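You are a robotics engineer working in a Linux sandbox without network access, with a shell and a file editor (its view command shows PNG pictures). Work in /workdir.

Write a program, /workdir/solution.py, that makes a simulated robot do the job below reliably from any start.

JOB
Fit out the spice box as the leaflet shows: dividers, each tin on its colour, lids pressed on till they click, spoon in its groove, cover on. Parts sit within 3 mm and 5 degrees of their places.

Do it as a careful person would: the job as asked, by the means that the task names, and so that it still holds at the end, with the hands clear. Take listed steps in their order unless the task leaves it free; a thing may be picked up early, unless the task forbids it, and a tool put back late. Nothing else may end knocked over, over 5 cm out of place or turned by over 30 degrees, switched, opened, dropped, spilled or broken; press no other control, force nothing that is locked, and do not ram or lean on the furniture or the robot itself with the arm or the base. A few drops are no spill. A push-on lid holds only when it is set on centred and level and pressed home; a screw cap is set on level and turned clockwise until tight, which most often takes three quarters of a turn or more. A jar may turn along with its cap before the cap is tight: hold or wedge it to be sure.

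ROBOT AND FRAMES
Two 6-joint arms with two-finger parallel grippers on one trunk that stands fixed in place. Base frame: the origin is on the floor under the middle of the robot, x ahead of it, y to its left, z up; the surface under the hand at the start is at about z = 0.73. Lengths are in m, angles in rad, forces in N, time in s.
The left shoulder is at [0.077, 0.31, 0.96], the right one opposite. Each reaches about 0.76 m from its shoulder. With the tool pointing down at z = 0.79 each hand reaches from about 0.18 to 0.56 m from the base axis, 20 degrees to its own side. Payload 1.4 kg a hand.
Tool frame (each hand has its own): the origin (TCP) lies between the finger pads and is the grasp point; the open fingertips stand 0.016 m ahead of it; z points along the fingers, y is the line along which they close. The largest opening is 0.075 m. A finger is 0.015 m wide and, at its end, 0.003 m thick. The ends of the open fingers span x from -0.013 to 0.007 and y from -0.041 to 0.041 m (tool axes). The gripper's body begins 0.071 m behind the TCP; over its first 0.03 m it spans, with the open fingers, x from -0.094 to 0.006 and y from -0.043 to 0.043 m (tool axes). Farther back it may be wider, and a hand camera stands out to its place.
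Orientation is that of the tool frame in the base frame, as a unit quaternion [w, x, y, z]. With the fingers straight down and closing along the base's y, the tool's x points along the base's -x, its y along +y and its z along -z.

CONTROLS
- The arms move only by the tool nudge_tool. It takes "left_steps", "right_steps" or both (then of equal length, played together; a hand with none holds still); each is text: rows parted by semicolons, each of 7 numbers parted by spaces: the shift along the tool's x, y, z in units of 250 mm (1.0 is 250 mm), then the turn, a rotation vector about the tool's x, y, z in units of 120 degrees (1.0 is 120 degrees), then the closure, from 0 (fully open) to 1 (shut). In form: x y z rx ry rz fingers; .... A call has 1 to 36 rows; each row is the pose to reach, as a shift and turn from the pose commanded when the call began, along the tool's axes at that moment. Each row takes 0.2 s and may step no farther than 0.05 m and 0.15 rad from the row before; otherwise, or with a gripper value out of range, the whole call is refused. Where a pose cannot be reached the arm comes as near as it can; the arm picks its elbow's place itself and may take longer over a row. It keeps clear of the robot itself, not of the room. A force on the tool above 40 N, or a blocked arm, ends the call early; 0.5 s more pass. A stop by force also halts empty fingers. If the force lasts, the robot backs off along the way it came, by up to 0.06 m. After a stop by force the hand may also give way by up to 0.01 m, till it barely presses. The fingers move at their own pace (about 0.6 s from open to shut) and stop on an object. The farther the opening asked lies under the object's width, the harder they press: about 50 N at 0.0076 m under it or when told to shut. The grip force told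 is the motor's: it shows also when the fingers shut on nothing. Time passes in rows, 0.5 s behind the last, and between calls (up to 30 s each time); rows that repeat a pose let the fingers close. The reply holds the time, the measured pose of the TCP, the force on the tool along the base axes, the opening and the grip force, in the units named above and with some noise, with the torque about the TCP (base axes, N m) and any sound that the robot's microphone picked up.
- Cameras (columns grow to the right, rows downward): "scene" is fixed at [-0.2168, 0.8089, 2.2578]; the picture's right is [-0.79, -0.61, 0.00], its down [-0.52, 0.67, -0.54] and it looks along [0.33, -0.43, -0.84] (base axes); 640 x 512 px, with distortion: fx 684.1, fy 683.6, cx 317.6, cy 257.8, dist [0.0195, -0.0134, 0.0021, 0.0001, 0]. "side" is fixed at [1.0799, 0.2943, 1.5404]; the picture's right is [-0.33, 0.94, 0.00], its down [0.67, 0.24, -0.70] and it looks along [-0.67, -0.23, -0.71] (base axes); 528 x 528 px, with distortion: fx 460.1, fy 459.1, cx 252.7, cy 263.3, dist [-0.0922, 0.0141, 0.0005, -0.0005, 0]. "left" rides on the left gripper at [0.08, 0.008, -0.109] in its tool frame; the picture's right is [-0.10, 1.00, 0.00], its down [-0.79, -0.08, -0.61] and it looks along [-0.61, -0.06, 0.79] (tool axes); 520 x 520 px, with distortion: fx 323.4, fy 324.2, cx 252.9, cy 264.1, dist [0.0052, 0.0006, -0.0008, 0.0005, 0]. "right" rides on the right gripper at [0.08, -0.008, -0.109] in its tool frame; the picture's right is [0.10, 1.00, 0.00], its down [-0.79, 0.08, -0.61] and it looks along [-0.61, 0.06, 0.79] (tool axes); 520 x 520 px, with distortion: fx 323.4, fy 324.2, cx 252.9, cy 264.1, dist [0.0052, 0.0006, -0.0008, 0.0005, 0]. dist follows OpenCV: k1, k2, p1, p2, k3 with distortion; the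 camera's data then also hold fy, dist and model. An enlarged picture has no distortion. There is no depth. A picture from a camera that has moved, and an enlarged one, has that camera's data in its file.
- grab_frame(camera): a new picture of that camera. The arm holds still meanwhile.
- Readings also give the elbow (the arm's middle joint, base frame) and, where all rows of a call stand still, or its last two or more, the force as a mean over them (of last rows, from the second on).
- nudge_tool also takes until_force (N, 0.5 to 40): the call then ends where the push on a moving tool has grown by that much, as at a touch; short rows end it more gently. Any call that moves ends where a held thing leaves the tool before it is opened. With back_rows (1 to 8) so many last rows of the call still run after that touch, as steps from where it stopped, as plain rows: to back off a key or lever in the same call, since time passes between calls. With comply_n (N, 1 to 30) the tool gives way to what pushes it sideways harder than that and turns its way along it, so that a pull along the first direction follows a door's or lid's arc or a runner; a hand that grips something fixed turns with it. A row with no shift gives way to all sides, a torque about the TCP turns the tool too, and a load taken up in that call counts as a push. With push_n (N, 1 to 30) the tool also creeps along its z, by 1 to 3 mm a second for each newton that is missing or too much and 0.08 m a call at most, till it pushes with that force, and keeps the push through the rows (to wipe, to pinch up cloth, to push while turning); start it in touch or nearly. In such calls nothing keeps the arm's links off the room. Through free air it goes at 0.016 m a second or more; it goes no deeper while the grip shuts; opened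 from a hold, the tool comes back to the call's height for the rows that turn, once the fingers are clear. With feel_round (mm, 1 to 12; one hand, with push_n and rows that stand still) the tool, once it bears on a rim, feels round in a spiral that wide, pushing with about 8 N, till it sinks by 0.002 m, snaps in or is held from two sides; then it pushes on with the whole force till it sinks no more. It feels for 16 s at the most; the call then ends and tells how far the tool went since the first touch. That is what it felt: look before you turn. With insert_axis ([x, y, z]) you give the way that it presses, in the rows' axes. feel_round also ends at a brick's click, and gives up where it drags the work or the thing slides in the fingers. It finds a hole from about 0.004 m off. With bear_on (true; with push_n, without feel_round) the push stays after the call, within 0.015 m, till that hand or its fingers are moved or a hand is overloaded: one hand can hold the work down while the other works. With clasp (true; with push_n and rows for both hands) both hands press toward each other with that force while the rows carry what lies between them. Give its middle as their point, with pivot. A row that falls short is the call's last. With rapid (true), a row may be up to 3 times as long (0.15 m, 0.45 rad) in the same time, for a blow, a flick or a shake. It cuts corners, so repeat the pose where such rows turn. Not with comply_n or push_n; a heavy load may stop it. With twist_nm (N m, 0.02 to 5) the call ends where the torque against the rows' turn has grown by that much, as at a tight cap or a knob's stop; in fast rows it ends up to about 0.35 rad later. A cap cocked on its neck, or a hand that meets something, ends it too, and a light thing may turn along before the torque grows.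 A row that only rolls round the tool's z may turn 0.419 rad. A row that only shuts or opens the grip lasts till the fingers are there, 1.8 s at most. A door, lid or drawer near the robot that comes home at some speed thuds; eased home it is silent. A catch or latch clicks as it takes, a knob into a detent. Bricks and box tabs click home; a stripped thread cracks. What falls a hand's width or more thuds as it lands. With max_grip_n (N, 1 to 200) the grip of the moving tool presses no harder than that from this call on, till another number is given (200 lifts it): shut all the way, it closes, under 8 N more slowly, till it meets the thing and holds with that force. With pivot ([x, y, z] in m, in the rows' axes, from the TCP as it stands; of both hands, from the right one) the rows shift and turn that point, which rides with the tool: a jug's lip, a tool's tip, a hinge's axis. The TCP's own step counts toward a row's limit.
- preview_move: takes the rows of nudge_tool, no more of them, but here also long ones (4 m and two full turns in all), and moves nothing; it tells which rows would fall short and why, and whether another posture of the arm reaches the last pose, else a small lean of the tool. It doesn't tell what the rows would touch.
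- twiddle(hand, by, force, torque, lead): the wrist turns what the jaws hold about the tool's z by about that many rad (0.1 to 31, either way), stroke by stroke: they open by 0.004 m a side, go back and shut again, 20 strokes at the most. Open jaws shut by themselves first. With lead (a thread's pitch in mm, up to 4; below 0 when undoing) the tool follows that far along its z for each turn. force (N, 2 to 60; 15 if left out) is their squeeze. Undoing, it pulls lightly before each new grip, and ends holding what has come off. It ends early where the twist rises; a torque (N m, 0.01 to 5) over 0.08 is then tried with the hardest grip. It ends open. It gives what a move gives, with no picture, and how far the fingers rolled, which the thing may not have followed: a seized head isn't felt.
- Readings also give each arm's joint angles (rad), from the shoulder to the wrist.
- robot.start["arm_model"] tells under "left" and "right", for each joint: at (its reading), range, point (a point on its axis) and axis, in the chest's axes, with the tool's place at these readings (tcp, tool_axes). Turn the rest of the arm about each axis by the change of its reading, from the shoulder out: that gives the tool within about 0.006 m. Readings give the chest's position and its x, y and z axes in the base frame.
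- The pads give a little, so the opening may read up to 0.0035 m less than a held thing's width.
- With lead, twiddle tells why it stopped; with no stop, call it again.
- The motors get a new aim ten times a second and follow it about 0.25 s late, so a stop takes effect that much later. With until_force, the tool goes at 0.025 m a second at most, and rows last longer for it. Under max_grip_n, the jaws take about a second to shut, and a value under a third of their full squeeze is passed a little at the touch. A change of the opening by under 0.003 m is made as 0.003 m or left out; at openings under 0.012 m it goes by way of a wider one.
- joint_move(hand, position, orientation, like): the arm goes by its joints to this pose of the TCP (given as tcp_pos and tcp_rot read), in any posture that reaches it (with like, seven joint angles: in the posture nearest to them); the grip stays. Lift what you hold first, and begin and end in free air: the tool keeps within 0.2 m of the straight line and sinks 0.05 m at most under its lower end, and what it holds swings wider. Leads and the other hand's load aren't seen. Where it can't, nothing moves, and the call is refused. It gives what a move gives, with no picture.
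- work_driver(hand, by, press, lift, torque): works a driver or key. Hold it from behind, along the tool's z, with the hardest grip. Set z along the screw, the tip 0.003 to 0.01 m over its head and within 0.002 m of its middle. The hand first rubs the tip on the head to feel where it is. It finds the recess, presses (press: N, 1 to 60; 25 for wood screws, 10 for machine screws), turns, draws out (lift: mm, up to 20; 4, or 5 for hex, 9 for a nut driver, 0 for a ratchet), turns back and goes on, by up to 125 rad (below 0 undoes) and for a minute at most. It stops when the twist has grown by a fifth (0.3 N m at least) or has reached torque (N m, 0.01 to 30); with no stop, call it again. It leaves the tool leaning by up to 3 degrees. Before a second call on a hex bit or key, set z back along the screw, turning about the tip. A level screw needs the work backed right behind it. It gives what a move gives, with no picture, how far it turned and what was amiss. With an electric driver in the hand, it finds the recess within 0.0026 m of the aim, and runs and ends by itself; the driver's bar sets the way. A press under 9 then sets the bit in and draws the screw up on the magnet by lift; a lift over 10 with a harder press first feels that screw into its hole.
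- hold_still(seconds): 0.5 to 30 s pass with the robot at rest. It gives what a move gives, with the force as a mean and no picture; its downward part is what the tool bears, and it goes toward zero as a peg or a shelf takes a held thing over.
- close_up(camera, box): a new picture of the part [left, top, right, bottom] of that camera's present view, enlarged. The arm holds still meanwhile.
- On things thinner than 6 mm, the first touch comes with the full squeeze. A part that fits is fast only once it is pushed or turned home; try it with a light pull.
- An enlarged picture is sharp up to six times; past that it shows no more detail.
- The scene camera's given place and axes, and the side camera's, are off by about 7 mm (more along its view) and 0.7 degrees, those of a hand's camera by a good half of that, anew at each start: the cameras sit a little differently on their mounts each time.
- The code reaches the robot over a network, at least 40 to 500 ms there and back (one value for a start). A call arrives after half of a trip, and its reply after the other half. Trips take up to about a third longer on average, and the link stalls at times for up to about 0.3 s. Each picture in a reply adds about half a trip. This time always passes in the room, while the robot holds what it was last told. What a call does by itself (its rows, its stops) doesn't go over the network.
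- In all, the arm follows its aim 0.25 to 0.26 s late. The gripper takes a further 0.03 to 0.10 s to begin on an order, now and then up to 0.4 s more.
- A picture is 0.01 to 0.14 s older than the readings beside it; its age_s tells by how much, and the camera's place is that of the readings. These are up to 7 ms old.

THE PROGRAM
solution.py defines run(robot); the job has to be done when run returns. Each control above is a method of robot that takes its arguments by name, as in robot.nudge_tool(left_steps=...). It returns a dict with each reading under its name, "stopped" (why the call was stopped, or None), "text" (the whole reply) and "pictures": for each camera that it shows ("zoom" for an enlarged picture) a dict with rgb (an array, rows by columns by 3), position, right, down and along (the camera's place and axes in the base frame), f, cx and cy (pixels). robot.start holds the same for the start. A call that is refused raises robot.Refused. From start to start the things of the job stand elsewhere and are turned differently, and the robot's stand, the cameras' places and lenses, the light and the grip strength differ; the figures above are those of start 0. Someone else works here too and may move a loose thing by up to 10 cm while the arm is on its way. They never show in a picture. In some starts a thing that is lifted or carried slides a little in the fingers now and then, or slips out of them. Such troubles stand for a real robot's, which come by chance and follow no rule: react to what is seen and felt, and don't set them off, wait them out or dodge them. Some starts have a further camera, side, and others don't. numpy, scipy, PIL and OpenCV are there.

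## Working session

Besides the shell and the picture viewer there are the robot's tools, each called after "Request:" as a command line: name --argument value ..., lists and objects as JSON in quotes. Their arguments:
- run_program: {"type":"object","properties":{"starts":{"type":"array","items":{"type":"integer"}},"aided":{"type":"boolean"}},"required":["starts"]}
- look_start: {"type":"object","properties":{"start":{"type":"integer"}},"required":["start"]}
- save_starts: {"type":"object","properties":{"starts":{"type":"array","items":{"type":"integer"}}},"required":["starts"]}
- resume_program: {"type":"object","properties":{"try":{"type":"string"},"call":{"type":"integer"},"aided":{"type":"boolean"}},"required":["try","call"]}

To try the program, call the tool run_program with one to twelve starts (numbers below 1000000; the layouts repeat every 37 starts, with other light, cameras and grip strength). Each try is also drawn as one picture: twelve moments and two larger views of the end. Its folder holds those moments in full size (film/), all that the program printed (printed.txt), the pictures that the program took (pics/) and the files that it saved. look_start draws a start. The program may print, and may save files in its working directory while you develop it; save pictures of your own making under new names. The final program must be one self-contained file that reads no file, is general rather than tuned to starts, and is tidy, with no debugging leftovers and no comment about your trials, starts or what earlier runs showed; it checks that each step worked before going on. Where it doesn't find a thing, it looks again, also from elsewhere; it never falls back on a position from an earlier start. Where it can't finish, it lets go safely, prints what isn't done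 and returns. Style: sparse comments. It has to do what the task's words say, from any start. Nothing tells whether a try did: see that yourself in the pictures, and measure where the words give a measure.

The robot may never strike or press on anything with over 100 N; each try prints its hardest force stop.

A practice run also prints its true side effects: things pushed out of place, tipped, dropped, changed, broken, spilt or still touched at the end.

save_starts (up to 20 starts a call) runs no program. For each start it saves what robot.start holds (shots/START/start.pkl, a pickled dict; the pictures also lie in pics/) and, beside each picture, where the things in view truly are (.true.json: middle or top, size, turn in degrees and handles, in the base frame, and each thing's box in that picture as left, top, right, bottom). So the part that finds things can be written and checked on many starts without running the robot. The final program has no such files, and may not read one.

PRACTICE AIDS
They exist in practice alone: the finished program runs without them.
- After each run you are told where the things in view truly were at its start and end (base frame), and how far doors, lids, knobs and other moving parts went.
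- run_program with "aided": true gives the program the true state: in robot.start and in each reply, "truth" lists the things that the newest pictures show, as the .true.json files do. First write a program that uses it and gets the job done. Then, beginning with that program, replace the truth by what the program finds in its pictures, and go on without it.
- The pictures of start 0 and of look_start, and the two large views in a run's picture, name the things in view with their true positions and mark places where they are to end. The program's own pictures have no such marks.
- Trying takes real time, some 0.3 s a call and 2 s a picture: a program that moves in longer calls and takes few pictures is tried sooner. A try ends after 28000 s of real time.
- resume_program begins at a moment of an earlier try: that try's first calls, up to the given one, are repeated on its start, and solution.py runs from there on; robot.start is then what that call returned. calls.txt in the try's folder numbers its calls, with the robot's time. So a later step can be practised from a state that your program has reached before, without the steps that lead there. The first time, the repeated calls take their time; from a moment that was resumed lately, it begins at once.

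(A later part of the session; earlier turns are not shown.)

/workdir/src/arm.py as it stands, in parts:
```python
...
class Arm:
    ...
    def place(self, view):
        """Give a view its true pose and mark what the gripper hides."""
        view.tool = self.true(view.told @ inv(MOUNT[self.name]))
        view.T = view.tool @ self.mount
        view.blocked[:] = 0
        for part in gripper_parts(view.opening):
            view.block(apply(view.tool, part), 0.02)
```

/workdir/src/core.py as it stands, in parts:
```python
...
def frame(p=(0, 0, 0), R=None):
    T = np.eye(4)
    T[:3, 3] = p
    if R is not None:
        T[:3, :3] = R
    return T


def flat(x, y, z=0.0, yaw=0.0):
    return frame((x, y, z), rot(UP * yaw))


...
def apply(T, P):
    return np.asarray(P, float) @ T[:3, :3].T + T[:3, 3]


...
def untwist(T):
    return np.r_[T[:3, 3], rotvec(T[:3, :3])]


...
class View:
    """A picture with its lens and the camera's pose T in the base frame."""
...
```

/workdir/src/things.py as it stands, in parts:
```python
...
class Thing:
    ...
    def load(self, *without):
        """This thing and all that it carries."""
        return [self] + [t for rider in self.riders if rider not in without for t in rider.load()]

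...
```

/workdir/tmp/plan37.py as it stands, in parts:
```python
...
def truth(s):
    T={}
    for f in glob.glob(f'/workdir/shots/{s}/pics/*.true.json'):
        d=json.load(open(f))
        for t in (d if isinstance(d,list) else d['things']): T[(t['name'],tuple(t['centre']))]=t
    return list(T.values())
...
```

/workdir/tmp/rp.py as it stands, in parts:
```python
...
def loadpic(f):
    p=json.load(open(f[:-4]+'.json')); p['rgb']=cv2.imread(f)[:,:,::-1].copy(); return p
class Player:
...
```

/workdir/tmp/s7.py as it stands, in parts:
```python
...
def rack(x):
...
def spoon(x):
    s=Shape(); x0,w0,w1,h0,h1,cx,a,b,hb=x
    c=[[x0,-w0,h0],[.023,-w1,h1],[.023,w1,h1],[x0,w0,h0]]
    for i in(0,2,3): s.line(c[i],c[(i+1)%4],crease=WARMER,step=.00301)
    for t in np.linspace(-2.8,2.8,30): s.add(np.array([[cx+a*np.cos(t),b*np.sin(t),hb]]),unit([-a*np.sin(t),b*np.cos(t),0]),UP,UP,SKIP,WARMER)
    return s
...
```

```bash
cd /workdir && cat src/core.py src/fit.py src/plan0.py src/calib.py src/tones.py
```

```text
import contextlib
import functools
import itertools

import cv2
import numpy as np
from scipy.optimize import linear_sum_assignment
from scipy.spatial import cKDTree
from scipy.spatial.transform import Rotation

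UP = np.array([0.0, 0.0, 1.0])


def unit(v):
    v = np.asarray(v, float)
    return v / (np.linalg.norm(v, axis=-1, keepdims=True) + 1e-12)


def wrap(a, period=2 * np.pi):
    return (a + period / 2) % period - period / 2


def rot(w):
    return cv2.Rodrigues(np.asarray(w, float).reshape(3, 1))[0]


def rotvec(R):
    return Rotation.from_matrix(R).as_rotvec()


def frame(p=(0, 0, 0), R=None):
    T = np.eye(4)
    T[:3, 3] = p
    if R is not None:
        T[:3, :3] = R
    return T


def flat(x, y, z=0.0, yaw=0.0):
    return frame((x, y, z), rot(UP * yaw))


def inv(T):
    return frame(-T[:3, :3].T @ T[:3, 3], T[:3, :3].T)


def apply(T, P):
    return np.asarray(P, float) @ T[:3, :3].T + T[:3, 3]


def twist(d):
    return frame(d[:3], rot(d[3:]))


def untwist(T):
    return np.r_[T[:3, 3], rotvec(T[:3, :3])]


def yaw_of(T):
    return float(np.arctan2(T[1, 0], T[0, 0]))


def tilt_of(T):
    return float(np.arccos(np.clip(abs(T[2, 2]), 0, 1)))


def upright(T, pitched=False):
    """T without its tilt, or with no other tilt than that of its x axis."""
    return flat(*T[:3, 3], yaw_of(T)) @ frame(R=rot([0, -np.arcsin(T[2, 0]) * pitched, 0]))


def orthonormal(R):
    U, _, Vt = np.linalg.svd(R)
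    return U @ Vt


def from_quat(q):
    return Rotation.from_quat([q[1], q[2], q[3], q[0]]).as_matrix()


def to_quat(R):
    x, y, z, w = Rotation.from_matrix(R).as_quat()
    return [float(w), float(x), float(y), float(z)]


class View:
    """A picture with its lens and the camera's pose T in the base frame."""

    def __init__(self, pic):
        self.rgb = np.asarray(pic["rgb"])
        self.img = self.rgb.astype(np.float32)
        self.h, self.w = self.rgb.shape[:2]
        self.f = np.array([pic["f"], pic.get("fy", pic["f"])], float)
        self.c = np.array([pic["cx"], pic["cy"]], float)
        self.dist = np.array(pic.get("dist", np.zeros(5)), float)
        axes = np.column_stack([pic["right"], pic["down"], pic["along"]])
        self.told = frame(pic["position"], orthonormal(axes))
        self.T = self.told
        self.blocked = np.zeros((self.h, self.w), np.uint8)
        self.tones = None

    def pixels(self, Pc):
        """Pixels of points given in the camera's frame."""
        xy = Pc[..., :2] / np.maximum(Pc[..., 2:], 1e-4)
        if self.dist.any():
            k1, k2, p1, p2, k3 = self.dist
            x, y = xy[..., 0], xy[..., 1]
            r2 = np.minimum(x * x + y * y, 2.0)
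            s = 1 + r2 * (k1 + r2 * (k2 + r2 * k3))
            xy = np.stack([x * s + 2 * p1 * x * y + p2 * (r2 + 2 * x * x),
                           y * s + p1 * (r2 + 2 * y * y) + 2 * p2 * x * y], -1)
        return xy * self.f + self.c

    def project(self, P):
        return self.pixels(apply(inv(self.T), P))

    def bearings(self, uv):
        uv = np.asarray(uv, float)
        xy = (uv - self.c) / self.f
        for _ in range(6 if self.dist.any() else 0):
            xy = xy + (uv - self.pixels(np.concatenate([xy, np.ones_like(xy[..., :1])], -1))) / self.f
        return np.concatenate([xy, np.ones_like(xy[..., :1])], -1)

    def on_plane(self, uv, z):
        d = self.bearings(uv) @ self.T[:3, :3].T
        return self.T[:3, 3] + d * (z - self.T[2, 3]) / np.minimum(d[..., 2:], -1e-3)

    def clear(self, uv):
        """Which pixels lie in the picture and not behind the gripper."""
        u, v = np.clip(uv[..., 0], 0, self.w - 1).astype(int), np.clip(uv[..., 1], 0, self.h - 1).astype(int)
        return (u > 1) & (u < self.w - 3) & (v > 1) & (v < self.h - 3) & (self.blocked[v, u] == 0)

    def block(self, P, margin):
        """Mark the hull of these points as hidden."""
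        hull = cv2.convexHull(np.clip(self.project(P), -1e4, 1e4).astype(np.int32))
        cv2.fillConvexPoly(self.blocked, hull, 1)
        cv2.polylines(self.blocked, [hull], True, 1, int(self.f[0] * margin))

    def sample(self, uv, img=None):
        img = self.img if img is None else img
        uv = np.asarray(uv, np.float32)
        n = uv.size // 2
        grid = np.zeros((max(1, -(-n // 1024)) * 1024, 2), np.float32)
        grid[:n] = uv.reshape(-1, 2)
        out = cv2.remap(img, grid.reshape(-1, 1024, 2), None, cv2.INTER_LINEAR, borderMode=cv2.BORDER_REPLICATE)
        return out.reshape((-1,) + img.shape[2:])[:n].reshape(uv.shape[:-1] + img.shape[2:])
from core import *  #dev

ANY, SKIP = np.zeros(3), np.full(3, np.nan)
LIGHTER = unit([1, 1, 1])
WARMER = unit([0.55, 0.2, -0.75])


class Shape:
    """A thing's edges and solids in its own frame.

    An edge has a face on its left and one on its right, and an expected change of log colour:
    `rim` from the thing to what lies behind it, `crease` from the left face to the right one.
    """

    def __init__(self):
        self.rows = np.zeros((0, 7, 3))
        self.walls, self.blocks, self.drums = [], [], []
        self.trust = 1.0

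    def add(self, *columns):
        self.rows = np.concatenate([self.rows, np.stack(np.broadcast_arrays(*columns, self.trust), 1)])

    def line(self, a, b, left=UP, right=UP, rim=SKIP, crease=SKIP, step=0.004):
        a, b = np.asarray(a, float), np.asarray(b, float)
        n = max(2, round(np.linalg.norm(b - a) / step))
        self.add(a + np.outer((np.arange(n) + 0.5) / n, b - a), unit(b - a), left, right, rim, crease)

    def outline(self, corners, z, rim=SKIP, crease=SKIP, face="top", step=0.004):
        """A level polygon, anticlockwise: a solid's top or foot, a hole's mouth, or paint."""
        for a, b in zip(corners, np.roll(corners, -1, 0)):
            a, b = np.r_[a, z], np.r_[b, z]
            self.line(a, b, *self.faces(face, unit(np.cross(b - a, UP))), rim, crease, step)

    def corners(self, corners, z0, z1, rim):
        """The upright edges of a prism, where they stand against what lies behind it."""
        sides = unit(np.cross(np.insert(np.roll(corners, -1, 0) - corners, 2, 0, 1), UP))
        for at, before, after in zip(corners, np.roll(sides, 1, 0), sides):
            self.line(np.r_[at, z0], np.r_[at, z1], before, after, rim, step=0.002)

    def ring(self, r, z, rim=SKIP, crease=SKIP, face="top", at=(0, 0), n=48):
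        a = np.linspace(0, 2 * np.pi, n, endpoint=False)
        out = np.column_stack([np.cos(a), np.sin(a), 0 * a])
        self.add(np.r_[at, z] + r * out, np.cross(UP, out), *self.faces(face, out), rim, crease)

    @staticmethod
    def faces(face, out):
        slope = 0.8 * out + 0.6 * UP
        return {"top": (UP, out), "foot": (out, -UP), "mouth": (-out, UP), "paint": (UP, UP), "band": (out, out),
                "above slope": (UP, slope), "below slope": (slope, out)}[face]

    def block(self, low, high):
        self.blocks.append((low, high))

    def edges(self, eye):
        """Points, tangents, expected contrasts and weights of the edges that face the eye."""
        P, D, left, right, rim, crease, trust = self.rows.transpose(1, 0, 2)
        look = unit(eye - P)
        a, b = np.sum(left * look, 1, keepdims=True), np.sum(right * look, 1, keepdims=True)
        want = np.where((a > 0) & (b > 0), crease, np.where(a > 0, rim, -rim))
        ok = (np.maximum(a, b)[:, 0] > 0.12) & ~np.isnan(want[:, 0])
        parts = [(P[ok], D[ok], want[ok], trust[ok, 0])]
        for r, z0, z1, rim in self.walls:
            far = np.hypot(*eye[:2])
            for side in (1, -1) if far > 1.5 * r else ():
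                a = np.arctan2(eye[1], eye[0]) + side * np.arccos(r / far)
                P = np.array([[r * np.cos(a), r * np.sin(a), z] for z in np.arange(z0, z1, 0.0015)])
                parts.append((P, np.tile(side * UP, (len(P), 1)), np.tile(rim, (len(P), 1)), np.ones(len(P))))
        return [np.concatenate(c) for c in zip(*parts)]

    def hides(self, eye, P, grow=0.0):
        """Which of the points P lie behind one of the solids."""
        d = P - eye
        d = np.where(np.abs(d) < 1e-9, 1e-9, d)
        end = 1 - 0.0003 / np.linalg.norm(d, axis=1)
        hidden = np.zeros(len(P), bool)
        for low, high in self.blocks:
            t0, t1 = (np.subtract(low, grow) - eye) / d, (np.add(high, grow) - eye) / d
            hidden |= np.maximum(np.minimum(t0, t1).max(1), 0) < np.minimum(np.maximum(t0, t1).min(1), end)
        for r, z0, z1 in self.drums:
            a, b = np.sum(d[:, :2] ** 2, 1), d[:, :2] @ eye[:2]
            root = np.sqrt(np.maximum(b * b - a * (eye[:2] @ eye[:2] - (r + grow) ** 2), 0))
            t0, t1 = (z0 - grow - eye[2]) / d[:, 2], (z1 + grow - eye[2]) / d[:, 2]
            enter = np.maximum((-b - root) / a, np.minimum(t0, t1))
            hidden |= np.maximum(enter, 0) < np.minimum(np.minimum((-b + root) / a, np.maximum(t0, t1)), end)
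        return hidden

    def distance(self, P):
        """How far each of the points P lies outside the solids."""
        gaps = [np.maximum(low - P, P - high) for low, high in self.blocks]
        gaps += [np.column_stack([np.hypot(P[:, 0], P[:, 1]) - r, np.maximum(z0 - P[:, 2], P[:, 2] - z1)])
                 for r, z0, z1 in self.drums]
        return np.min([np.linalg.norm(np.maximum(g, 0), axis=1) + np.minimum(g.max(1), 0) for g in gaps], 0)


class Group:
    """Shapes that keep their poses to each other."""

    def __init__(self, parts):
        self.parts = parts

    def edges(self, eye):
        found = []
        for shape, T in self.parts:
            P, D, want, trust = shape.edges(apply(inv(T), eye))
            found.append((apply(T, P), D @ T[:3, :3].T, want, trust))
        return [np.concatenate(c) for c in zip(*found)]

    def hides(self, eye, P, grow=0.0):
        return np.any([shape.hides(apply(inv(T), eye), apply(inv(T), P), grow) for shape, T in self.parts], 0)


class Trace:
    """A shape's visible edges in one view, with the picture's contrast across each of them."""

    def __init__(self, view, shape, T, others, reach):
        self.view = view
        eye = apply(inv(T), view.T[:3, 3])
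        P, D, want, trust = shape.edges(eye)
        W = apply(T, P)
        ok = (apply(inv(view.T), W)[:, 2] > 0.02) & view.clear(view.project(W)) & ~shape.hides(eye, P, -0.0001)
        for other, pose in others:
            ok[ok] = ~other.hides(apply(inv(pose), view.T[:3, 3]), apply(inv(pose), W[ok]), 0.001)
        along = view.project(apply(T, P + 1e-4 * D)) - view.project(W)
        scale = view.f[0] / np.linalg.norm(P - eye, axis=1)
        ok &= np.linalg.norm(along, axis=1) > 2e-5 * scale
        self.P, self.trust, self.scale, want, along = P[ok], trust[ok], scale[ok], want[ok], unit(along[ok])
        self.uv, self.normal = view.project(W[ok]), np.column_stack([-along[:, 1], along[:, 0]])
        if not ok.any():
            return
        self.span = int(np.clip(reach * np.median(self.scale), 3, 70))
        self.steps = np.arange(-self.span, self.span + 1.0)
        at = self.uv[:, None] + self.normal[:, None] * np.arange(-self.span - 2, self.span + 3)[:, None]
        strip = sum(view.sample(at + k * along[:, None]) for k in (-1.5, -0.5, 0.5, 1.5)) / 4
        self.slope = strip[:, 2:] - strip[:, :-2]
        logs = np.log(strip + 12)
        change = logs[:, 3:-1] - logs[:, 1:-3]
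        score = np.where(want.any(1)[:, None], np.einsum("nsc,nc->ns", change, want), np.linalg.norm(change, axis=2))
        self.score = np.maximum(score, 0) * view.clear(at[:, 2:-2])

    def jacobian(self, T):
        """How each edge moves across itself, in pixels, with a twist of the thing."""
        C = inv(self.view.T) @ T
        X, n = apply(C, self.P), self.normal * self.view.f
        g = np.column_stack([n, -np.sum(n * X[:, :2], 1) / X[:, 2]]) / X[:, 2:] @ C[:3, :3]
        return np.hstack([g, np.cross(self.P, g)])

    def match(self, faint):
        s, i = self.score, np.arange(len(self.P))
        peak = (s >= np.roll(s, 1, 1)) & (s >= np.roll(s, -1, 1)) & (s > faint)
        best = np.argmax(peak * s ** 0.5 * np.exp(-1.5 * (self.steps / self.span) ** 2), 1)
        self.found = peak[i, best] & (np.abs(self.steps[best]) < self.span)
        line = np.einsum("nsc,nc->ns", self.slope, unit(self.slope[i, best + 1]))
        a, b, c = line[i, best], line[i, best + 1], line[i, best + 2]
        fine = np.clip(0.5 * (c - a) / np.maximum(2 * b - a - c, 1e-3), -0.8, 0.8)
        self.seen = self.uv + self.normal * (self.steps[best] + fine)[:, None]
        self.weight = self.found * self.trust * np.minimum(s[i, best] / (3 * faint), 1)

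    def miss(self, T):
        return np.sum((self.seen - self.view.project(apply(T, self.P))) * self.normal, 1)


class Fit:
    """The pose T that lays a shape's edges on those in the views, near a guess.

    The guess's spread `sigma` and the range to `search` are twists of the frame `about`, given in the shape's.
    """

    def __init__(self, views, shape, guess, sigma, others=(), search=None, reach=(0.003, 0.0015, 0.001), faint=0.05,
                 about=np.eye(4)):
        R = about[:3, :3]
        self.basis = np.block([[R, np.cross(about[:3, 3], R.T).T], [0 * R, R]])
        self.T, self.support, self.count, self.info = guess, 0.0, 0, np.zeros((6, 6))
        self.look = lambda r: [t for t in (Trace(v, shape, self.T, others, r) for v in views) if len(t.P)]
        if search is not None:
            self.search(np.asarray(search, float))
        prior = np.linalg.inv(self.basis * np.square(sigma) @ self.basis.T)
        for r in reach:
            self.traces = self.look(r)
            if not self.traces:
                self.support = self.count = 0
                return
            for t in self.traces:
                t.match(faint)
            weight = np.concatenate([t.weight for t in self.traces])
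            span = np.concatenate([np.full(len(t.P), t.span) for t in self.traces])
            J = np.vstack([t.jacobian(self.T) for t in self.traces])
            for soft in (0.4, 0.3, 0.2, 0.15, 0.15):
                miss = np.concatenate([t.miss(self.T) for t in self.traces])
                w = weight / (1 + (miss / (soft * span)) ** 2) ** 2
                self.info = (J.T * w) @ J
                pull = (J.T * w) @ miss - prior @ untwist(inv(guess) @ self.T)
                self.T = self.T @ twist(np.linalg.solve(self.info + prior, pull))
        self.good = (weight > 0) & (np.abs(miss) < np.maximum(0.3 * span, 0.9))
        self.support, self.count = self.good.mean(), int(self.good.sum())
        self.spread = np.sqrt(np.diag(np.linalg.inv(self.info + prior)))

    def search(self, half):
        """Move to the best pose on a grid of this half width in each of the six freedoms."""
        traces = self.look(0.001)
        if not traces:
            return
        lever = np.r_[1, 1, 1, np.full(3, max(np.linalg.norm(t.P, axis=1).max() for t in traces))]
        used = np.count_nonzero(half)
        cell = max((np.prod(2 * (half * lever)[half > 0]) / 6000) ** (1 / used), 0.0005)
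        axes = [np.linspace(-h, h, 1 + 2 * int(np.ceil(h * k / cell))) for h, k in zip(half, lever)]
        grid = np.stack(np.meshgrid(*axes), -1).reshape(-1, 6).astype(np.float32)
        total = np.zeros(len(grid))
        for t in self.look(np.linalg.norm(half * lever) + 0.001):
            score = (t.score / (t.score + 0.2)).astype(np.float32)
            wide = int(cell * np.median(t.scale) / 2)
            score = cv2.dilate(score, np.ones((1, 2 * wide + 1), np.uint8))
            score = np.pad(score, ((0, 0), (1, 1)))
            J = (t.jacobian(self.T) @ self.basis).astype(np.float32)
            for i in range(len(J)):
                total += score[i, np.clip(grid @ J[i] + t.span + 1.5, 0, 2 * t.span + 2).astype(int)]
        best = np.argmax(total * (1 - 0.03 * np.sum((grid / np.maximum(half, 1e-9)) ** 2, 1)))
        self.T = self.T @ twist(self.basis @ grid[best])
from arm import *  #dev

SURVEY = {"left": [(0.3, 0.1, 0.2), (0.3, 0.1, -0.15), (-0.4, -0.3, -0.15), (-0.4, -0.3, 0.3), (-0.9, -0.8, 0.1)],
          "right": [(0.2, -0.25, 0.3), (0.2, -0.1, -0.15), (0.8, 0.5, -0.15), (0.8, 0.3, 0.3), (0.8, 0.8, 0.25)]}
PARK = {"left": (0.27, 0.43, 1.0), "right": (0.29, -0.31, 1.0)}
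WATCH = {"left": (0.29, 0.47, 1.05), "right": (0.28, -0.28, 1.05)}
SEARCH = [(0.33, 0.42), (0.52, 0.42), (0.3, 0.15), (0.5, 0.15), (0.3, -0.08), (0.55, -0.08), (0.3, -0.3), (0.58, -0.3)]


def survey_pose(arm, bearing, yaw, lean):
    r = 0.29 + 0.2 * lean
    return frame(np.r_[arm.chain.base + r * np.array([np.cos(bearing), np.sin(bearing)]), 0.97], pointing(yaw, lean))


def park_pose(arm):
    return frame(PARK[arm.name], pointing(0, 0.1))


def watch_pose(arm, point):
    eye = np.array(WATCH[arm.name])
    way = point - eye
    R = pointing(np.arctan2(way[1], way[0]), np.arctan2(np.hypot(*way[:2]), -way[2]) - 0.32)
    return frame(eye - R @ arm.mount[:3, 3], R)


def gazing(arm, point, R, distance, row=130):
    """The tool's pose with these axes from which its camera has the point in the given row."""
    ray = R @ arm.mount[:3, :3] @ unit([0, (row - 264) / 324, 1])
    return frame(point - distance * ray - R @ arm.mount[:3, 3], R)


def calibration_poses(arm, centre, count):
    """Poses that see the box and together tell the most about the arm's errors."""
    rng = np.random.default_rng(0)
    bearing = np.arctan2(*(centre[:2] - arm.chain.base)[::-1])
    poses = []
    for yaw, lean, side, distance in rng.uniform([-1.7, -0.25, -0.5, 0.25], [1.7, 0.55, 0.5, 0.36], (1500, 4)):
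        T = gazing(arm, centre, pointing(bearing + yaw, lean) @ rot([side, 0, 0]), distance)
        steep = (T @ arm.mount)[2, 3] - centre[2] > 0.72 * distance
        if steep and T[2, 3] > TABLE + 0.14 and 0.27 < T[0, 3] < centre[0] + 0.02 and arm.reaches(T, 0.12):
            poses.append(T)
    rows = [arm.sensitivity(T)[1] * ERROR_SPREAD / np.repeat([0.0007, 0.002], 3)[:, None] for T in poses[:120]]
    info, chosen = np.eye(len(ERROR_SPREAD)), []
    for _ in range(count):
        best = int(np.argmax([np.linalg.slogdet(info + J.T @ J)[1] for J in rows]))
        J = rows.pop(best)
        info += J.T @ J
        chosen.append(poses.pop(best))
    return sorted(chosen, key=lambda T: arm.chain.joints(T)[5])
from arm import *  #dev
from find import *  #dev

BOX = box_shape()
LEVEL = [0, 1, 5]


def find_mount(arm, views):
    """Set where the camera sits on the gripper, from the outline of the open fingers."""
    for view in views:
        view.T, view.blocked[:] = MOUNT[arm.name], 0
        view.blocked[355:] = 1
    fit = Fit(views, finger_shape(views[0].opening), np.eye(4), [0.004] * 3 + [0.004] * 3,
              search=[0.013, 0.009, 0.013, 0, 0, 0])
    if fit.support > 0.5:
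        arm.mount = inv(fit.T) @ MOUNT[arm.name]
    for view in views:
        arm.place(view)
    return fit.support


def sight_box(view, area=AREA):
    """The empty box in one view of an arm whose errors may still be unknown."""
    score, x, y, yaw = Plan([view], area, 0.006).seek(BOX_PATTERN, np.arange(60) * np.pi / 30)[0]
    if score < 0.4:
        return None
    fit = Fit([view], BOX, flat(x, y, TABLE + FLOOR, yaw), [0.02] * 3 + [0.05] * 3,
              reach=(0.012, 0.008, 0.005, 0.003, 0.002, 0.0015))
    return fit if fit.support > 0.6 and fit.count > 120 else None


def calibrate(arms, sightings, box):
    """Fit the arms' errors and the box's place so that all sightings agree; returns the box and their misses."""
    n = len(ERROR_SPREAD)
    prior = np.r_[np.tile(ERROR_SPREAD, len(arms)) ** -2, 0, 0, 0]
    noise = np.diag(np.repeat([0.0008, 0.0021], 3) ** 2)
    for _ in range(4):
        H = np.diag(prior)
        pull = -prior * np.concatenate([arm.errors - ERROR_MEAN for arm in arms] + [np.zeros(3)])
        misses = []
        for view, seen, info in sightings:
            arm, told = view.arm, view.told @ inv(MOUNT[view.arm.name])
            tool = arm.true(told)
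            miss = untwist(inv(box) @ tool @ arm.mount @ seen)
            S = arm.sensitivity(told)[1]
            S[:3] += np.cross(S[3:].T, box[:3, 3] - tool[:3, 3]).T
            J = np.hstack([np.kron(np.eye(2), box[:3, :3].T) @ S * (a is arm) for a in arms] + [-np.eye(6)[:, LEVEL]])
            W = np.linalg.inv(np.linalg.inv(info) + noise)
            W /= max(1, miss @ W @ miss / 25) ** 0.5
            H += J.T @ W @ J
            pull -= J.T @ W @ miss
            misses.append(miss)
        step = np.linalg.solve(H, pull)
        for i, arm in enumerate(arms):
            arm.errors += step[i * n:(i + 1) * n]
        box = box @ flat(step[-3], step[-2], 0, step[-1])
    return box, np.array(misses)
from core import *  #dev

# Log colour of each material: red less green, blue less green, green less the table's; then their spreads.
MATERIALS = {
    "table": (0.16, -0.29, 0.0, 0.06, 0.09, 0.6),
    "red": (0.9, -0.1, -0.9, 0.28, 0.15, 0.6),
    "yellow": (0.19, -1.15, -0.1, 0.12, 0.35, 0.7),
    "green": (-0.55, -0.53, -0.3, 0.3, 0.2, 0.6),
    "blue": (-0.33, 0.45, -0.55, 0.25, 0.25, 0.6),
    "purple": (0.35, 0.52, -0.75, 0.18, 0.28, 0.6),
    "black": (0.02, -0.01, -1.0, 0.09, 0.12, 0.5),
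    "felt": (0.9, 0.2, -1.1, 0.3, 0.15, 0.6),
    "brown": (0.36, -0.17, -0.75, 0.15, 0.1, 0.45),
    "steel": (-0.02, 0.0, 0.05, 0.08, 0.1, 0.5),
    "paper": (0.01, -0.03, 0.1, 0.07, 0.1, 0.5),
    "knob": (0.0, 0.0, -0.85, 0.1, 0.12, 0.3),
    "brass": (0.18, -0.75, 0.0, 0.15, 0.25, 0.7),
    "cinnamon": (0.45, -0.26, -0.68, 0.08, 0.08, 0.35),
    "ginger": (0.18, -0.38, -0.08, 0.05, 0.06, 0.35),
    "seeds": (-0.05, -0.5, -0.18, 0.09, 0.09, 0.45),
    "pepper": (0.05, -0.02, -1.12, 0.06, 0.07, 0.35),
    "cloves": (0.21, -0.07, -1.05, 0.06, 0.07, 0.35),
}
FILLINGS = {"red": "cinnamon", "yellow": "ginger", "green": "seeds", "blue": "seeds", "black": "pepper",
            "purple": "cloves"}


def tones(view):
    """Log colours with the camera's cast and exposure taken out, judged by the table's wood."""
    logs = np.log(cv2.GaussianBlur(view.img, (0, 0), 0.8) + 10)
    out = np.dstack([logs[..., 0] - logs[..., 1], logs[..., 2] - logs[..., 1], logs[..., 1]])
    some = out[::4, ::4][(view.blocked[::4, ::4] == 0) & (view.img[::4, ::4].max(2) < 250)]
    some, wood = some[some[:, 2] > np.log(70)], np.array([0.16, -0.29, np.log(140)])
    found = wood
    for radius in (0.2, 0.12, 0.1):
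        near = some[np.linalg.norm(some[:, :2] - found[:2], axis=1) < radius]
        found = np.median(near, 0) if len(near) > 150 else found
    return (out - found + [*wood[:2], 0]).astype(np.float32)


def likeness(view, material, pixels):
    """How like a material these pixels are; the table is bare where it shows no edges."""
    if view.tones is None:
        colours = tones(view)
        light = cv2.GaussianBlur(colours[..., 2], (0, 0), 1.2)
        edges = cv2.dilate(np.abs(light - cv2.GaussianBlur(light, (0, 0), 3)), np.ones((5, 5), np.uint8))
        view.tones = np.dstack([colours, edges]).reshape(-1, 4).astype(np.float16)
    seen = view.tones[pixels].astype(np.float32)
    m = np.array(MATERIALS["table" if material == "bare" else material], np.float32)
    like = 1 / (1 + (np.sum(((seen[:, :3] - m[:3]) / m[3:]) ** 2, 1) / 2) ** 3)
    return like / (1 + (seen[:, 3] / 0.05) ** 4) if material == "bare" else like
```

```bash
cd /workdir && ls -t tmp/*.py | head -40 && cat tmp/rp.py tmp/ed.py tmp/plan37.py && ls runs | tr '\n' ' ' && df -h . | tail -1
```

```text
tmp/t3.py
tmp/t2.py
tmp/e1.py
tmp/t1.py
tmp/plan37.py
tmp/rp.py
tmp/t5.py
tmp/ed.py
tmp/t4.py
tmp/ck.py
tmp/kp2.py
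tmp/ik2.py
tmp/kp.py
tmp/ik1.py
tmp/m6.py
tmp/d6.py
tmp/d5.py
tmp/d4.py
tmp/d3.py
tmp/d2.py
tmp/d1.py
tmp/m5.py
tmp/m4.py
tmp/m3.py
tmp/m2.py
tmp/m1.py
tmp/s7.py
tmp/s6.py
tmp/s5.py
tmp/s4.py
tmp/t7.py
tmp/t6.py
tmp/c1.py
tmp/k1.py
tmp/f3.py
tmp/f2.py
tmp/f1.py
tmp/ortho.py
tmp/k4.py
tmp/k3.py
"""replay a recorded run offline from a checkpoint: J=replay('036_start21','s0',stop) ; then call J.work() inside `with until():`"""
import sys; sys.path.insert(0,'/workdir')
from devkit import *; from job import *; import devkit, json, contextlib
class Stop(BaseException): pass
def loadpic(f):
    p=json.load(open(f[:-4]+'.json')); p['rgb']=cv2.imread(f)[:,:,::-1].copy(); return p
class Player:
    Refused=type('Refused',(Exception,),{})
    def __init__(s,d):
        s.L=pickle.load(open(d+'/log.pkl','rb')); s.d=d
        s.base=int([l for l in open(d+'/calls.txt') if l[0].isdigit()][-1].split()[0])-(len(s.L)-1)
        fs=sorted((f for f in glob.glob(d+'/pics/*.png') if '/000_' not in f),key=lambda f:int(os.path.basename(f).split('_')[0]))
        idx=[i for i,l in enumerate(s.L) if l[0] in('grab_frame','close_up')]; fs=fs[len(fs)-len(idx):]
        s.pic=dict(zip(idx,fs)); s.i=0; s.stop=1e9; s.start=s.L[0][2]; s.log=[('start',)]
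    def count(s): return s.i+s.base
    def __getattr__(s,name):
        def f(**k):
            if s.count()>=s.stop or s.i+1>=len(s.L): raise Stop
            if s.L[s.i+1][0]=='hold_still' and name!='hold_still': s.i+=1
            s.i+=1; n,kk,r,_=s.L[s.i]
            if n!=name: print('diverged at',s.count(),n,name); raise Stop
            r=dict(r)
            if s.i in s.pic: r['pictures']={'zoom' if n=='close_up' else k['camera']:loadpic(s.pic[s.i])}
            return r
        return f
def replay(run,name=None,stop=1e9,start=None):
    """name: checkpoint name, or None for the run's beginning; start: use the latest checkpoint before this call"""
    d=glob.glob(f'/workdir/runs/{run}*')[0]; P=Player(d); P.stop=stop
    os.makedirs('/workdir/tmp/rp',exist_ok=True); os.chdir('/workdir/tmp/rp'); [os.remove(f) for f in glob.glob('*')]
    Job.after=lambda *a:None
    if name is None and start is None:
        J=Job(P); return J
    found=[]
    for i,l in enumerate(P.L):
        if 'left_tcp_pos' in l[2] and os.path.exists(f'/workdir/ck/{key(l[2])}.pkl'):
            J,n,nm=pickle.load(open(f'/workdir/ck/{key(l[2])}.pkl','rb'))
            if nm==name or name is None and n<=start: found.append((J,n))
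    J,n=found[-1]; P.i=n-P.base; J.link.robot=P
    for a in J.arms:
        if a.lens is None: a.lens=1
    devkit.refresh(J); return J
@contextlib.contextmanager
def until():
    try: yield
    except Stop: pass
def notes(): print(open('notes.txt').read())
def sub(f,a,b,n=1):
    f='/workdir/src/'+f; s=open(f).read(); assert a in s,(f,a); open(f,'w').write(s.replace(a,b,n))
def between(f,a,b,new):
    f='/workdir/src/'+f; s=open(f).read(); i=s.index(a); j=s.index(b,i) if b else len(s); open(f,'w').write(s[:i]+new+s[j:])
from tmp.ck import *
import json
def truth(s):
    T={}
    for f in glob.glob(f'/workdir/shots/{s}/pics/*.true.json'):
        d=json.load(open(f))
        for t in (d if isinstance(d,list) else d['things']): T[(t['name'],tuple(t['centre']))]=t
    return list(T.values())
NAMES=dict(cinnamon='red',ginger='yellow',cardamom='green',fennel='blue',pepper='black',cloves='purple')
def build(s):
    class S: start=pickle.load(open(f'/workdir/shots/{s}/start.pkl','rb')); Refused=Exception
    J=Job(S()); W=J.world; k=0; ds=[]
    for t in truth(s):
        n,c,y=t['name'],t['centre'],np.radians(t['yaw'])
        if n=='spice box': W.box.put(flat(*c[:2],TABLE+FLOOR,y)@flat(0,.01825))
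        elif n=='long divider': L=flat(*c[:2],TABLE,y)
        elif n=='short divider': ds.append(c)
        elif n=='tin lid' and k<6: W.lids[k].put(flat(*c[:2],TABLE)); k+=1
        elif n.endswith(' tin'): [x for x in W.tins if x.colour==NAMES[n.split()[0]]][0].put(flat(*c[:2],TABLE))
        elif 'spoon' in n: W.spoon.put(flat(*c[:2],c[2]-.003,y))
        elif 'cover' in n: W.cover.put(flat(*c[:2],TABLE,y))
    if apply(inv(L),ds[0])[1]>0: L=L@flat(0,0,0,np.pi)
    W.rack.put(L@flat(0,-.034)); W.wall=-.46
    xy=lattice((.2,-.45),(.8,.55),.004); J.bare=xy[W.distance(np.c_[xy,np.full(len(xy),TABLE+.004)],W.others())>.004]
    return J
def go(s):
    J=build(s); W=J.world; out=[]
    W.parts=[t for t in W.parts if t.T is not None]; 
    for t in W.parts:
        if t.kind=='lid' and t.tin is None: J.pair_lids()
        for leg in range(3):
            try: tr=J.plan(t)
            except Trouble: out.append(t.name[:3]+':XXX'); break
            a=tr.arm; b=[a.chain.bend(a.posture(T@tr.grasp.T)) for T in(tr.source,tr.target)]
            be=a.berth(tr.source@tr.grasp.T,hand_points(tr.grasp.wide)[0]); roll=np.arcsin(tr.source[2,1])
            if tr.cost>2.5 or be<.016 or abs(roll)>.01 or b[1]<.65: out.append('%s:%s%s c%.1f l%.0f b%.2f/%.2f'%(t.name[:3],a.name[0].upper(),'f' if tr.final else 'r',tr.cost,np.degrees(tr.grasp.lean),*b)+(' be%.0f'%(be*1e3))*bool(be<.02)+(' ro%.2f'%roll)*bool(abs(roll)>.01))
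            if t.kind=='tin': J.bare=np.vstack([J.bare,disc(.035,.004)+t.T[:2,3]])
            W.take(t)
            if tr.final: W.stow(t,W.box.T@tr.seat); break
            t.put(tr.target)
    print(s,' | '.join(out),flush=True)
if __name__=='__main__':
    for s in sys.argv[1:]: go(int(s))
002_start1 004_start4 005_start4 006_start4 007_start4 008_start4 009_start4 010_start4 011_start11 011_start31 012_start0 012_start1 012_start12 012_start13 012_start18 012_start20 012_start21 012_start23 012_start3 012_start8 013_start0 013_start3 014_start0 015_start0 016_start0 017_start0 018_start0 019_start0 020_start0 020_start3 021_start0 022_start0 023_start0 024_start3 025_start0 026_start0 027_start0 028_start0 029_start0 030_start0 031_start0 032_start0 032_start12 032_start3 032_start8 033_start0 034_start0 035_start0 036_start1 036_start11 036_start12 036_start18 036_start20 036_start21 036_start6 037_start21 038_start1 038_start2 038_start4 038_start5 038_start6 038_start7 039_start11 039_start13 039_start23 040_start11 040_start13 040_start17 040_start23 041_start16 041_start17 041_start18 041_start19 041_start20 041_start21 041_start23 041_start8 /dev/vda        252G  6.9G   75G   9% /
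```

```bash
cd /workdir && ls shots | tr '\n' ' '; cat tmp/ck.py; cat tmp/t1.py | head -30; ./py -c "
from tmp.plan37 import *
for t in truth(8): print(t)
" | cut -c1-220
```

```text
0 1 10 11 12 13 14 15 16 17 18 19 2 20 21 22 23 24 25 26 27 28 29 3 30 31 32 33 34 35 36 37 38 39 4 5 6 7 8 9 import sys; sys.path.insert(0,'/workdir')
from devkit import *; from job import *
def load(start,name):
    """latest checkpoint with this name whose start matches"""
    L=pickle.load(open(sorted(glob.glob(f'/workdir/runs/*_start{start}/log.pkl'))[-1],'rb'))
    best=None
    for f in sorted(glob.glob('/workdir/ck/*.pkl'),key=os.path.getmtime,reverse=True):
        J,n,nm=pickle.load(open(f,'rb'))
        if nm==name and J.start0['left_tcp_pos']==pickle.load(open(f'/workdir/shots/{start}/start.pkl','rb'))['left_tcp_pos']:
            import devkit
            for a in J.arms: a.lens=a.lens or 1
            devkit.refresh(J); return J
from tmp.plan37 import *
import time
for s in (11,13,23,4,17,20):
    J=build(s); W=J.world
    for t in W.dividers+W.tins: W.take(t)
    r=lambda t:min(np.linalg.norm(t.T[:2,3]-a.chain.base) for a in J.arms)
    lids=sorted([l for l in W.lids if l.T is not None],key=r)
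    print(s,[(np.round(l.T[:2,3]*1e3),round(r(l),3)) for l in lids])
    for l in lids:
        while r(l)>.65:
            t0=time.time(); tr=J.drawing(l)
            if not np.isfinite(tr.cost): print('  none'); break
            T=tr.source@tr.grasp.T; a=tr.arm; r0=r(l); way=(tr.target-tr.source)[:3,3]; l.put(frame(way-.006*unit(way))@l.T)
            print('  %s %.3f->%.3f cost %.2f lean %.0f len %.0f bend %.2f'%(a.name,r0,r(l),tr.cost,np.degrees(tr.grasp.lean),np.linalg.norm(way)*1e3,a.chain.bend(a.posture(T))),'x.way %.2f'%(T[:3,0]@unit(way)),np.round(a.posture(T),2)*100,'%.1fs'%(time.time()-t0))
        W.take(l)
{'name': 'spice box', 'centre': [0.571, 0.105, 0.749], 'size': [0.199, 0.176, 0.038], 'yaw': -88.0, 'tilt': 0, 'foot_top_z': [0.73, 0.768], 'box': [-16, 290, 106, 378]}
{'name': 'long divider', 'centre': [0.462, 0.37, 0.749], 'size': [0.18, 0.005, 0.026], 'yaw': -90.0, 'tilt': 0, 'foot_top_z': [0.736, 0.762], 'box': [165, 268, 298, 291]}
{'name': 'short divider', 'centre': [0.428, 0.371, 0.749], 'size': [0.12, 0.005, 0.026], 'yaw': -90.0, 'tilt': 0, 'foot_top_z': [0.736, 0.762], 'box': [170, 247, 273, 269]}
{'name': 'short divider', 'centre': [0.394, 0.371, 0.749], 'size': [0.12, 0.005, 0.026], 'yaw': -90.0, 'tilt': 0, 'foot_top_z': [0.736, 0.762], 'box': [163, 223, 271, 245]}
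{'name': 'cardamom tin', 'centre': [0.385, -0.329, 0.751], 'size': [0.047, 0.047, 0.042], 'yaw': -69.0, 'tilt': 0, 'foot_top_z': [0.73, 0.772]}
{'name': 'ginger tin', 'centre': [0.342, -0.25, 0.751], 'size': [0.047, 0.047, 0.042], 'yaw': -82.0, 'tilt': 0, 'foot_top_z': [0.73, 0.772]}
{'name': 'cinnamon tin', 'centre': [0.672, -0.352, 0.751], 'size': [0.047, 0.047, 0.042], 'yaw': 140.0, 'tilt': 0, 'foot_top_z': [0.73, 0.772]}
{'name': 'cloves tin', 'centre': [0.58, -0.33, 0.751], 'size': [0.047, 0.047, 0.042], 'yaw': 118.0, 'tilt': 0, 'foot_top_z': [0.73, 0.772]}
{'name': 'pepper tin', 'centre': [0.406, -0.169, 0.751], 'size': [0.047, 0.047, 0.042], 'yaw': -166.0, 'tilt': 0, 'foot_top_z': [0.73, 0.772]}
{'name': 'fennel tin', 'centre': [0.736, -0.208, 0.751], 'size': [0.047, 0.047, 0.042], 'yaw': 28.0, 'tilt': 0, 'foot_top_z': [0.73, 0.772]}
{'name': 'steel spice spoon', 'centre': [0.397, 0.163, 0.74], 'size': [0.108, 0.021, 0.006], 'yaw': -84.0, 'tilt': 7, 'foot_top_z': [0.73, 0.75], 'box': [1, 230, 92, 260]}
{'name': 'spice box cover', 'centre': [0.617, 0.421, 0.768], 'size': [0.199, 0.176, 0.075], 'yaw': -172.0, 'tilt': 0, 'foot_top_z': [0.73, 0.805], 'box': [193, 291, 338, 414]}
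{'name': 'tin lid', 'centre': [0.554, -0.089, 0.742], 'size': [0.052, 0.05, 0.024], 'yaw': -77.0, 'tilt': 0, 'foot_top_z': [0.73, 0.754]}
{'name': 'tin lid', 'centre': [0.521, -0.19, 0.742], 'size': [0.052, 0.05, 0.024], 'yaw': 25.0, 'tilt': 0, 'foot_top_z': [0.73, 0.754]}
{'name': 'tin lid', 'centre': [0.49, -0.279, 0.742], 'size': [0.052, 0.05, 0.024], 'yaw': -78.0, 'tilt': 0, 'foot_top_z': [0.73, 0.754]}
{'name': 'tin lid', 'centre': [0.631, -0.114, 0.742], 'size': [0.052, 0.05, 0.024], 'yaw': -96.0, 'tilt': 0, 'foot_top_z': [0.73, 0.754]}
```

```bash
cd /workdir && cat > tmp/sv.py <<'E'
"""survey views of a recorded run"""
from tmp.rp import *
from tmp.plan37 import truth, NAMES
RUNS=['036_start1','036_start11','036_start12','036_start18','036_start20','036_start21','036_start6','038_start2','038_start4','038_start5','038_start7','039_start13','040_start17','040_start23','041_start16','041_start17','041_start18','041_start19','041_start20','041_start21','041_start23','041_start8']
def survey(run):
    d=f'/workdir/runs/{run}'; P=Player(d)
    for i,l in enumerate(P.L):
        if 'left_tcp_pos' in l[2] and os.path.exists(f'/workdir/ck/{key(l[2])}.pkl'):
            J,n,nm=pickle.load(open(f'/workdir/ck/{key(l[2])}.pkl','rb'))
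            if nm=='S': break
    else: return None,None
    views=[]; last=P.L[0][2]
    for k,l in enumerate(P.L[:n+1]):
        if 'left_tcp_pos' in l[2]: last=l[2]
        if l[0]=='grab_frame':
            a=J.arms[l[1]['camera']=='right']; v=View(loadpic(P.pic[k])); v.arm,v.opening=a,last[a.name+'_opening']; a.place(v); views.append(v)
    for a in J.arms: a.lens=a.lens or 1
    return J,views
def true_of(s):
    out={}; ds=[]
    for t in truth(s):
        n,c,y=t['name'],t['centre'],np.radians(t['yaw'])
        if n=='spice box': out['box']=flat(*c[:2],TABLE+FLOOR,y)@flat(0,.01825)
        elif n=='long divider': L=flat(*c[:2],TABLE,y)
        elif n=='short divider': ds.append(c)
        elif 'spoon' in n: out['spoon']=flat(*c[:2],c[2]-.003,y); out['tilt']=t['tilt']
        elif 'cover' in n: out['cover']=flat(*c[:2],TABLE,y)
    if apply(inv(L),ds[0])[1]>0: L=L@flat(0,0,0,np.pi)
    out['rack']=L@flat(0,-.034); return out
if __name__=='__main__':
    for run in RUNS:
        J,views=survey(run)
        if J is None: print(run,'no ck'); continue
        t=true_of(int(run.split('start')[1])); W=J.world
        off=W.box.T[:3,3]-t['box'][:3,3]
        print(run,len(views),'box',off[:2]*1e3,'rack',mm(untwist(inv(t['rack'])@frame(-off)@W.rack.T)),'| spoon',t['tilt'],'z%.0f'%(t['spoon'][2,3]*1e3-730),mm(untwist(inv(t['spoon'])@frame(-off)@W.spoon.T)) if W.spoon.T is not None else None)
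E
./py tmp/sv.py
```

```text
Traceback (most recent call last):
  File "/workdir/tmp/sv.py", line 32, in <module>
    J,views=survey(run)
            ~~~~~~^^^^^
  File "/workdir/tmp/sv.py", line 6, in survey
    d=f'/workdir/runs/{run}'; P=Player(d)
                                ~~~~~~^^^
  File "/workdir/tmp/rp.py", line 10, in __init__
    s.L=pickle.load(open(d+'/log.pkl','rb')); s.d=d
                    ~~~~^^^^^^^^^^^^^^^^^^^
FileNotFoundError: [Errno 2] No such file or directory: '/workdir/runs/036_start1/log.pkl'
```

```bash
cd /workdir && ls runs/*/log.pkl | tr '\n' ' '; sed -i 's/^RUNS=.*/RUNS=[os.path.basename(os.path.dirname(f)) for f in sorted(glob.glob("\/workdir\/runs\/0[3-9]*\/log.pkl")) if int(os.path.basename(os.path.dirname(f))[:3])>=36 and pickle.load(open(f,"rb"))[0][2]["t"]==0]/' tmp/sv.py; ./py tmp/sv.py
```

```text
runs/006_start4/log.pkl runs/008_start4/log.pkl runs/009_start4/log.pkl runs/011_start11/log.pkl runs/011_start31/log.pkl runs/012_start0/log.pkl runs/012_start1/log.pkl runs/012_start12/log.pkl runs/012_start13/log.pkl runs/012_start18/log.pkl runs/012_start20/log.pkl runs/012_start21/log.pkl runs/012_start23/log.pkl runs/012_start3/log.pkl runs/012_start8/log.pkl runs/013_start0/log.pkl runs/013_start3/log.pkl runs/014_start0/log.pkl runs/015_start0/log.pkl runs/016_start0/log.pkl runs/017_start0/log.pkl runs/018_start0/log.pkl runs/019_start0/log.pkl runs/020_start0/log.pkl runs/020_start3/log.pkl runs/021_start0/log.pkl runs/022_start0/log.pkl runs/023_start0/log.pkl runs/024_start3/log.pkl runs/025_start0/log.pkl runs/026_start0/log.pkl runs/027_start0/log.pkl runs/028_start0/log.pkl runs/029_start0/log.pkl runs/030_start0/log.pkl runs/031_start0/log.pkl runs/032_start0/log.pkl runs/032_start12/log.pkl runs/032_start3/log.pkl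 runs/032_start8/log.pkl runs/033_start0/log.pkl runs/034_start0/log.pkl runs/035_start0/log.pkl runs/036_start11/log.pkl runs/036_start12/log.pkl runs/036_start20/log.pkl runs/036_start21/log.pkl runs/037_start21/log.pkl runs/038_start2/log.pkl runs/038_start4/log.pkl runs/038_start7/log.pkl runs/039_start11/log.pkl runs/039_start13/log.pkl runs/039_start23/log.pkl runs/040_start11/log.pkl runs/040_start13/log.pkl runs/040_start17/log.pkl runs/040_start23/log.pkl runs/041_start16/log.pkl runs/041_start17/log.pkl runs/041_start18/log.pkl runs/041_start19/log.pkl runs/041_start20/log.pkl runs/041_start21/log.pkl runs/041_start23/log.pkl runs/041_start8/log.pkl 036_start11 20 box [ 2.1 -2. ] rack -0.7 -0.6 0.3 0.0 0.0 0.6 | spoon 14 z11 2.2 6.1 -9.7 0.2 9.4 -2.2
036_start12 20 box [-10.2   0.8] rack -0.4 0.3 0.0 0.0 0.0 0.3 | spoon 0 z0 1.1 -0.9 0.5 0.0 0.5 -0.7
036_start20 20 box [ 5.1 -5.4] rack -0.1 -0.4 -0.4 0.0 0.0 0.3 | spoon 26 z6 1.0 -1.8 -5.9 0.1 1.8 -5.5
036_start21 20 box [2.1 2. ] rack -0.2 -1.6 0.1 0.0 0.0 0.8 | spoon 0 z11 4.1 -2.0 -7.3 0.1 -8.6 1.2
038_start2 20 box [-4.3  2.5] rack -1.1 -0.7 0.5 0.0 0.0 0.4 | spoon 0 z0 0.9 -1.2 -0.7 -0.0 0.9 0.1
038_start4 20 box [12.6 -7.7] rack -2.3 1.4 0.4 0.0 0.0 -0.4 | spoon 0 z0 -1.0 -2.2 4.3 -0.0 -3.9 -0.4
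038_start7 20 box [2.2 1.5] rack 0.9 -2.9 1.3 0.0 0.0 0.9 | spoon 6 z6 1.6 -1.6 -0.3 0.0 -4.2 0.3
039_start11 20 box [ 2.7 -1.8] rack -0.3 -1.1 0.8 0.0 0.0 0.6 | spoon 14 z11 2.8 5.9 -10.3 0.2 7.7 -3.1
039_start13 no ck
039_start23 20 box [-2.9  2.8] rack -0.3 -1.1 1.2 0.0 0.0 0.6 | spoon 0 z0 1.2 -0.8 3.0 -0.0 -2.4 -1.2
040_start11 20 box [ 2.7 -1.7] rack 0.1 -0.9 0.7 0.0 0.0 0.6 | spoon 14 z11 5.1 3.7 -8.7 0.1 11.1 -1.4
040_start13 20 box [5.1 0.7] rack -0.1 -2.0 1.0 0.0 0.0 0.6 | spoon 8 z6 1.6 1.3 -6.6 -0.0 2.7 1.2
040_start17 20 box [-4.9  1. ] rack -0.2 -1.4 0.3 0.0 0.0 0.3 | spoon 8 z6 2.5 -1.1 -7.8 -0.1 4.7 1.6
040_start23 no ck
041_start16 20 box [6.  4.4] rack -0.0 -2.6 0.2 0.0 0.0 0.4 | spoon 0 z0 1.9 1.2 0.8 0.0 1.5 -0.6
041_start17 20 box [-4.7  1.2] rack -0.6 -1.9 0.1 0.0 0.0 0.4 | spoon 8 z6 -0.6 0.1 -5.2 0.1 -2.5 3.8
041_start18 20 box [10.3  3.6] rack 0.3 -1.8 0.5 0.0 0.0 0.4 | spoon 0 z0 -2.2 1.4 0.9 0.1 -5.1 2.4
041_start19 20 box [-9.7 -2.4] rack -1.2 -0.3 1.0 0.0 0.0 -0.0 | spoon 0 z0 2.0 0.0 1.3 -0.0 2.9 0.4
041_start20 20 box [ 4.8 -4.9] rack 0.6 -0.2 -0.4 0.0 0.0 0.3 | spoon 26 z6 0.8 -2.9 -6.6 0.2 4.1 -6.6
041_start21 20 box [2.4 2.1] rack -0.7 -2.2 0.1 0.0 0.0 0.7 | spoon 0 z11 4.6 -2.0 -8.1 0.0 -4.0 0.9
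041_start23 20 box [-3.1  2.7] rack -0.2 -1.0 1.2 0.0 0.0 0.7 | spoon 0 z0 1.9 -0.7 3.7 -0.0 -1.6 -1.0
041_start8 20 box [-8.9 -0.1] rack -16.5 1.4 1.6 0.0 0.0 -0.6 | spoon 7 z7 0.9 0.9 -1.7 -0.1 -8.4 -1.2
```

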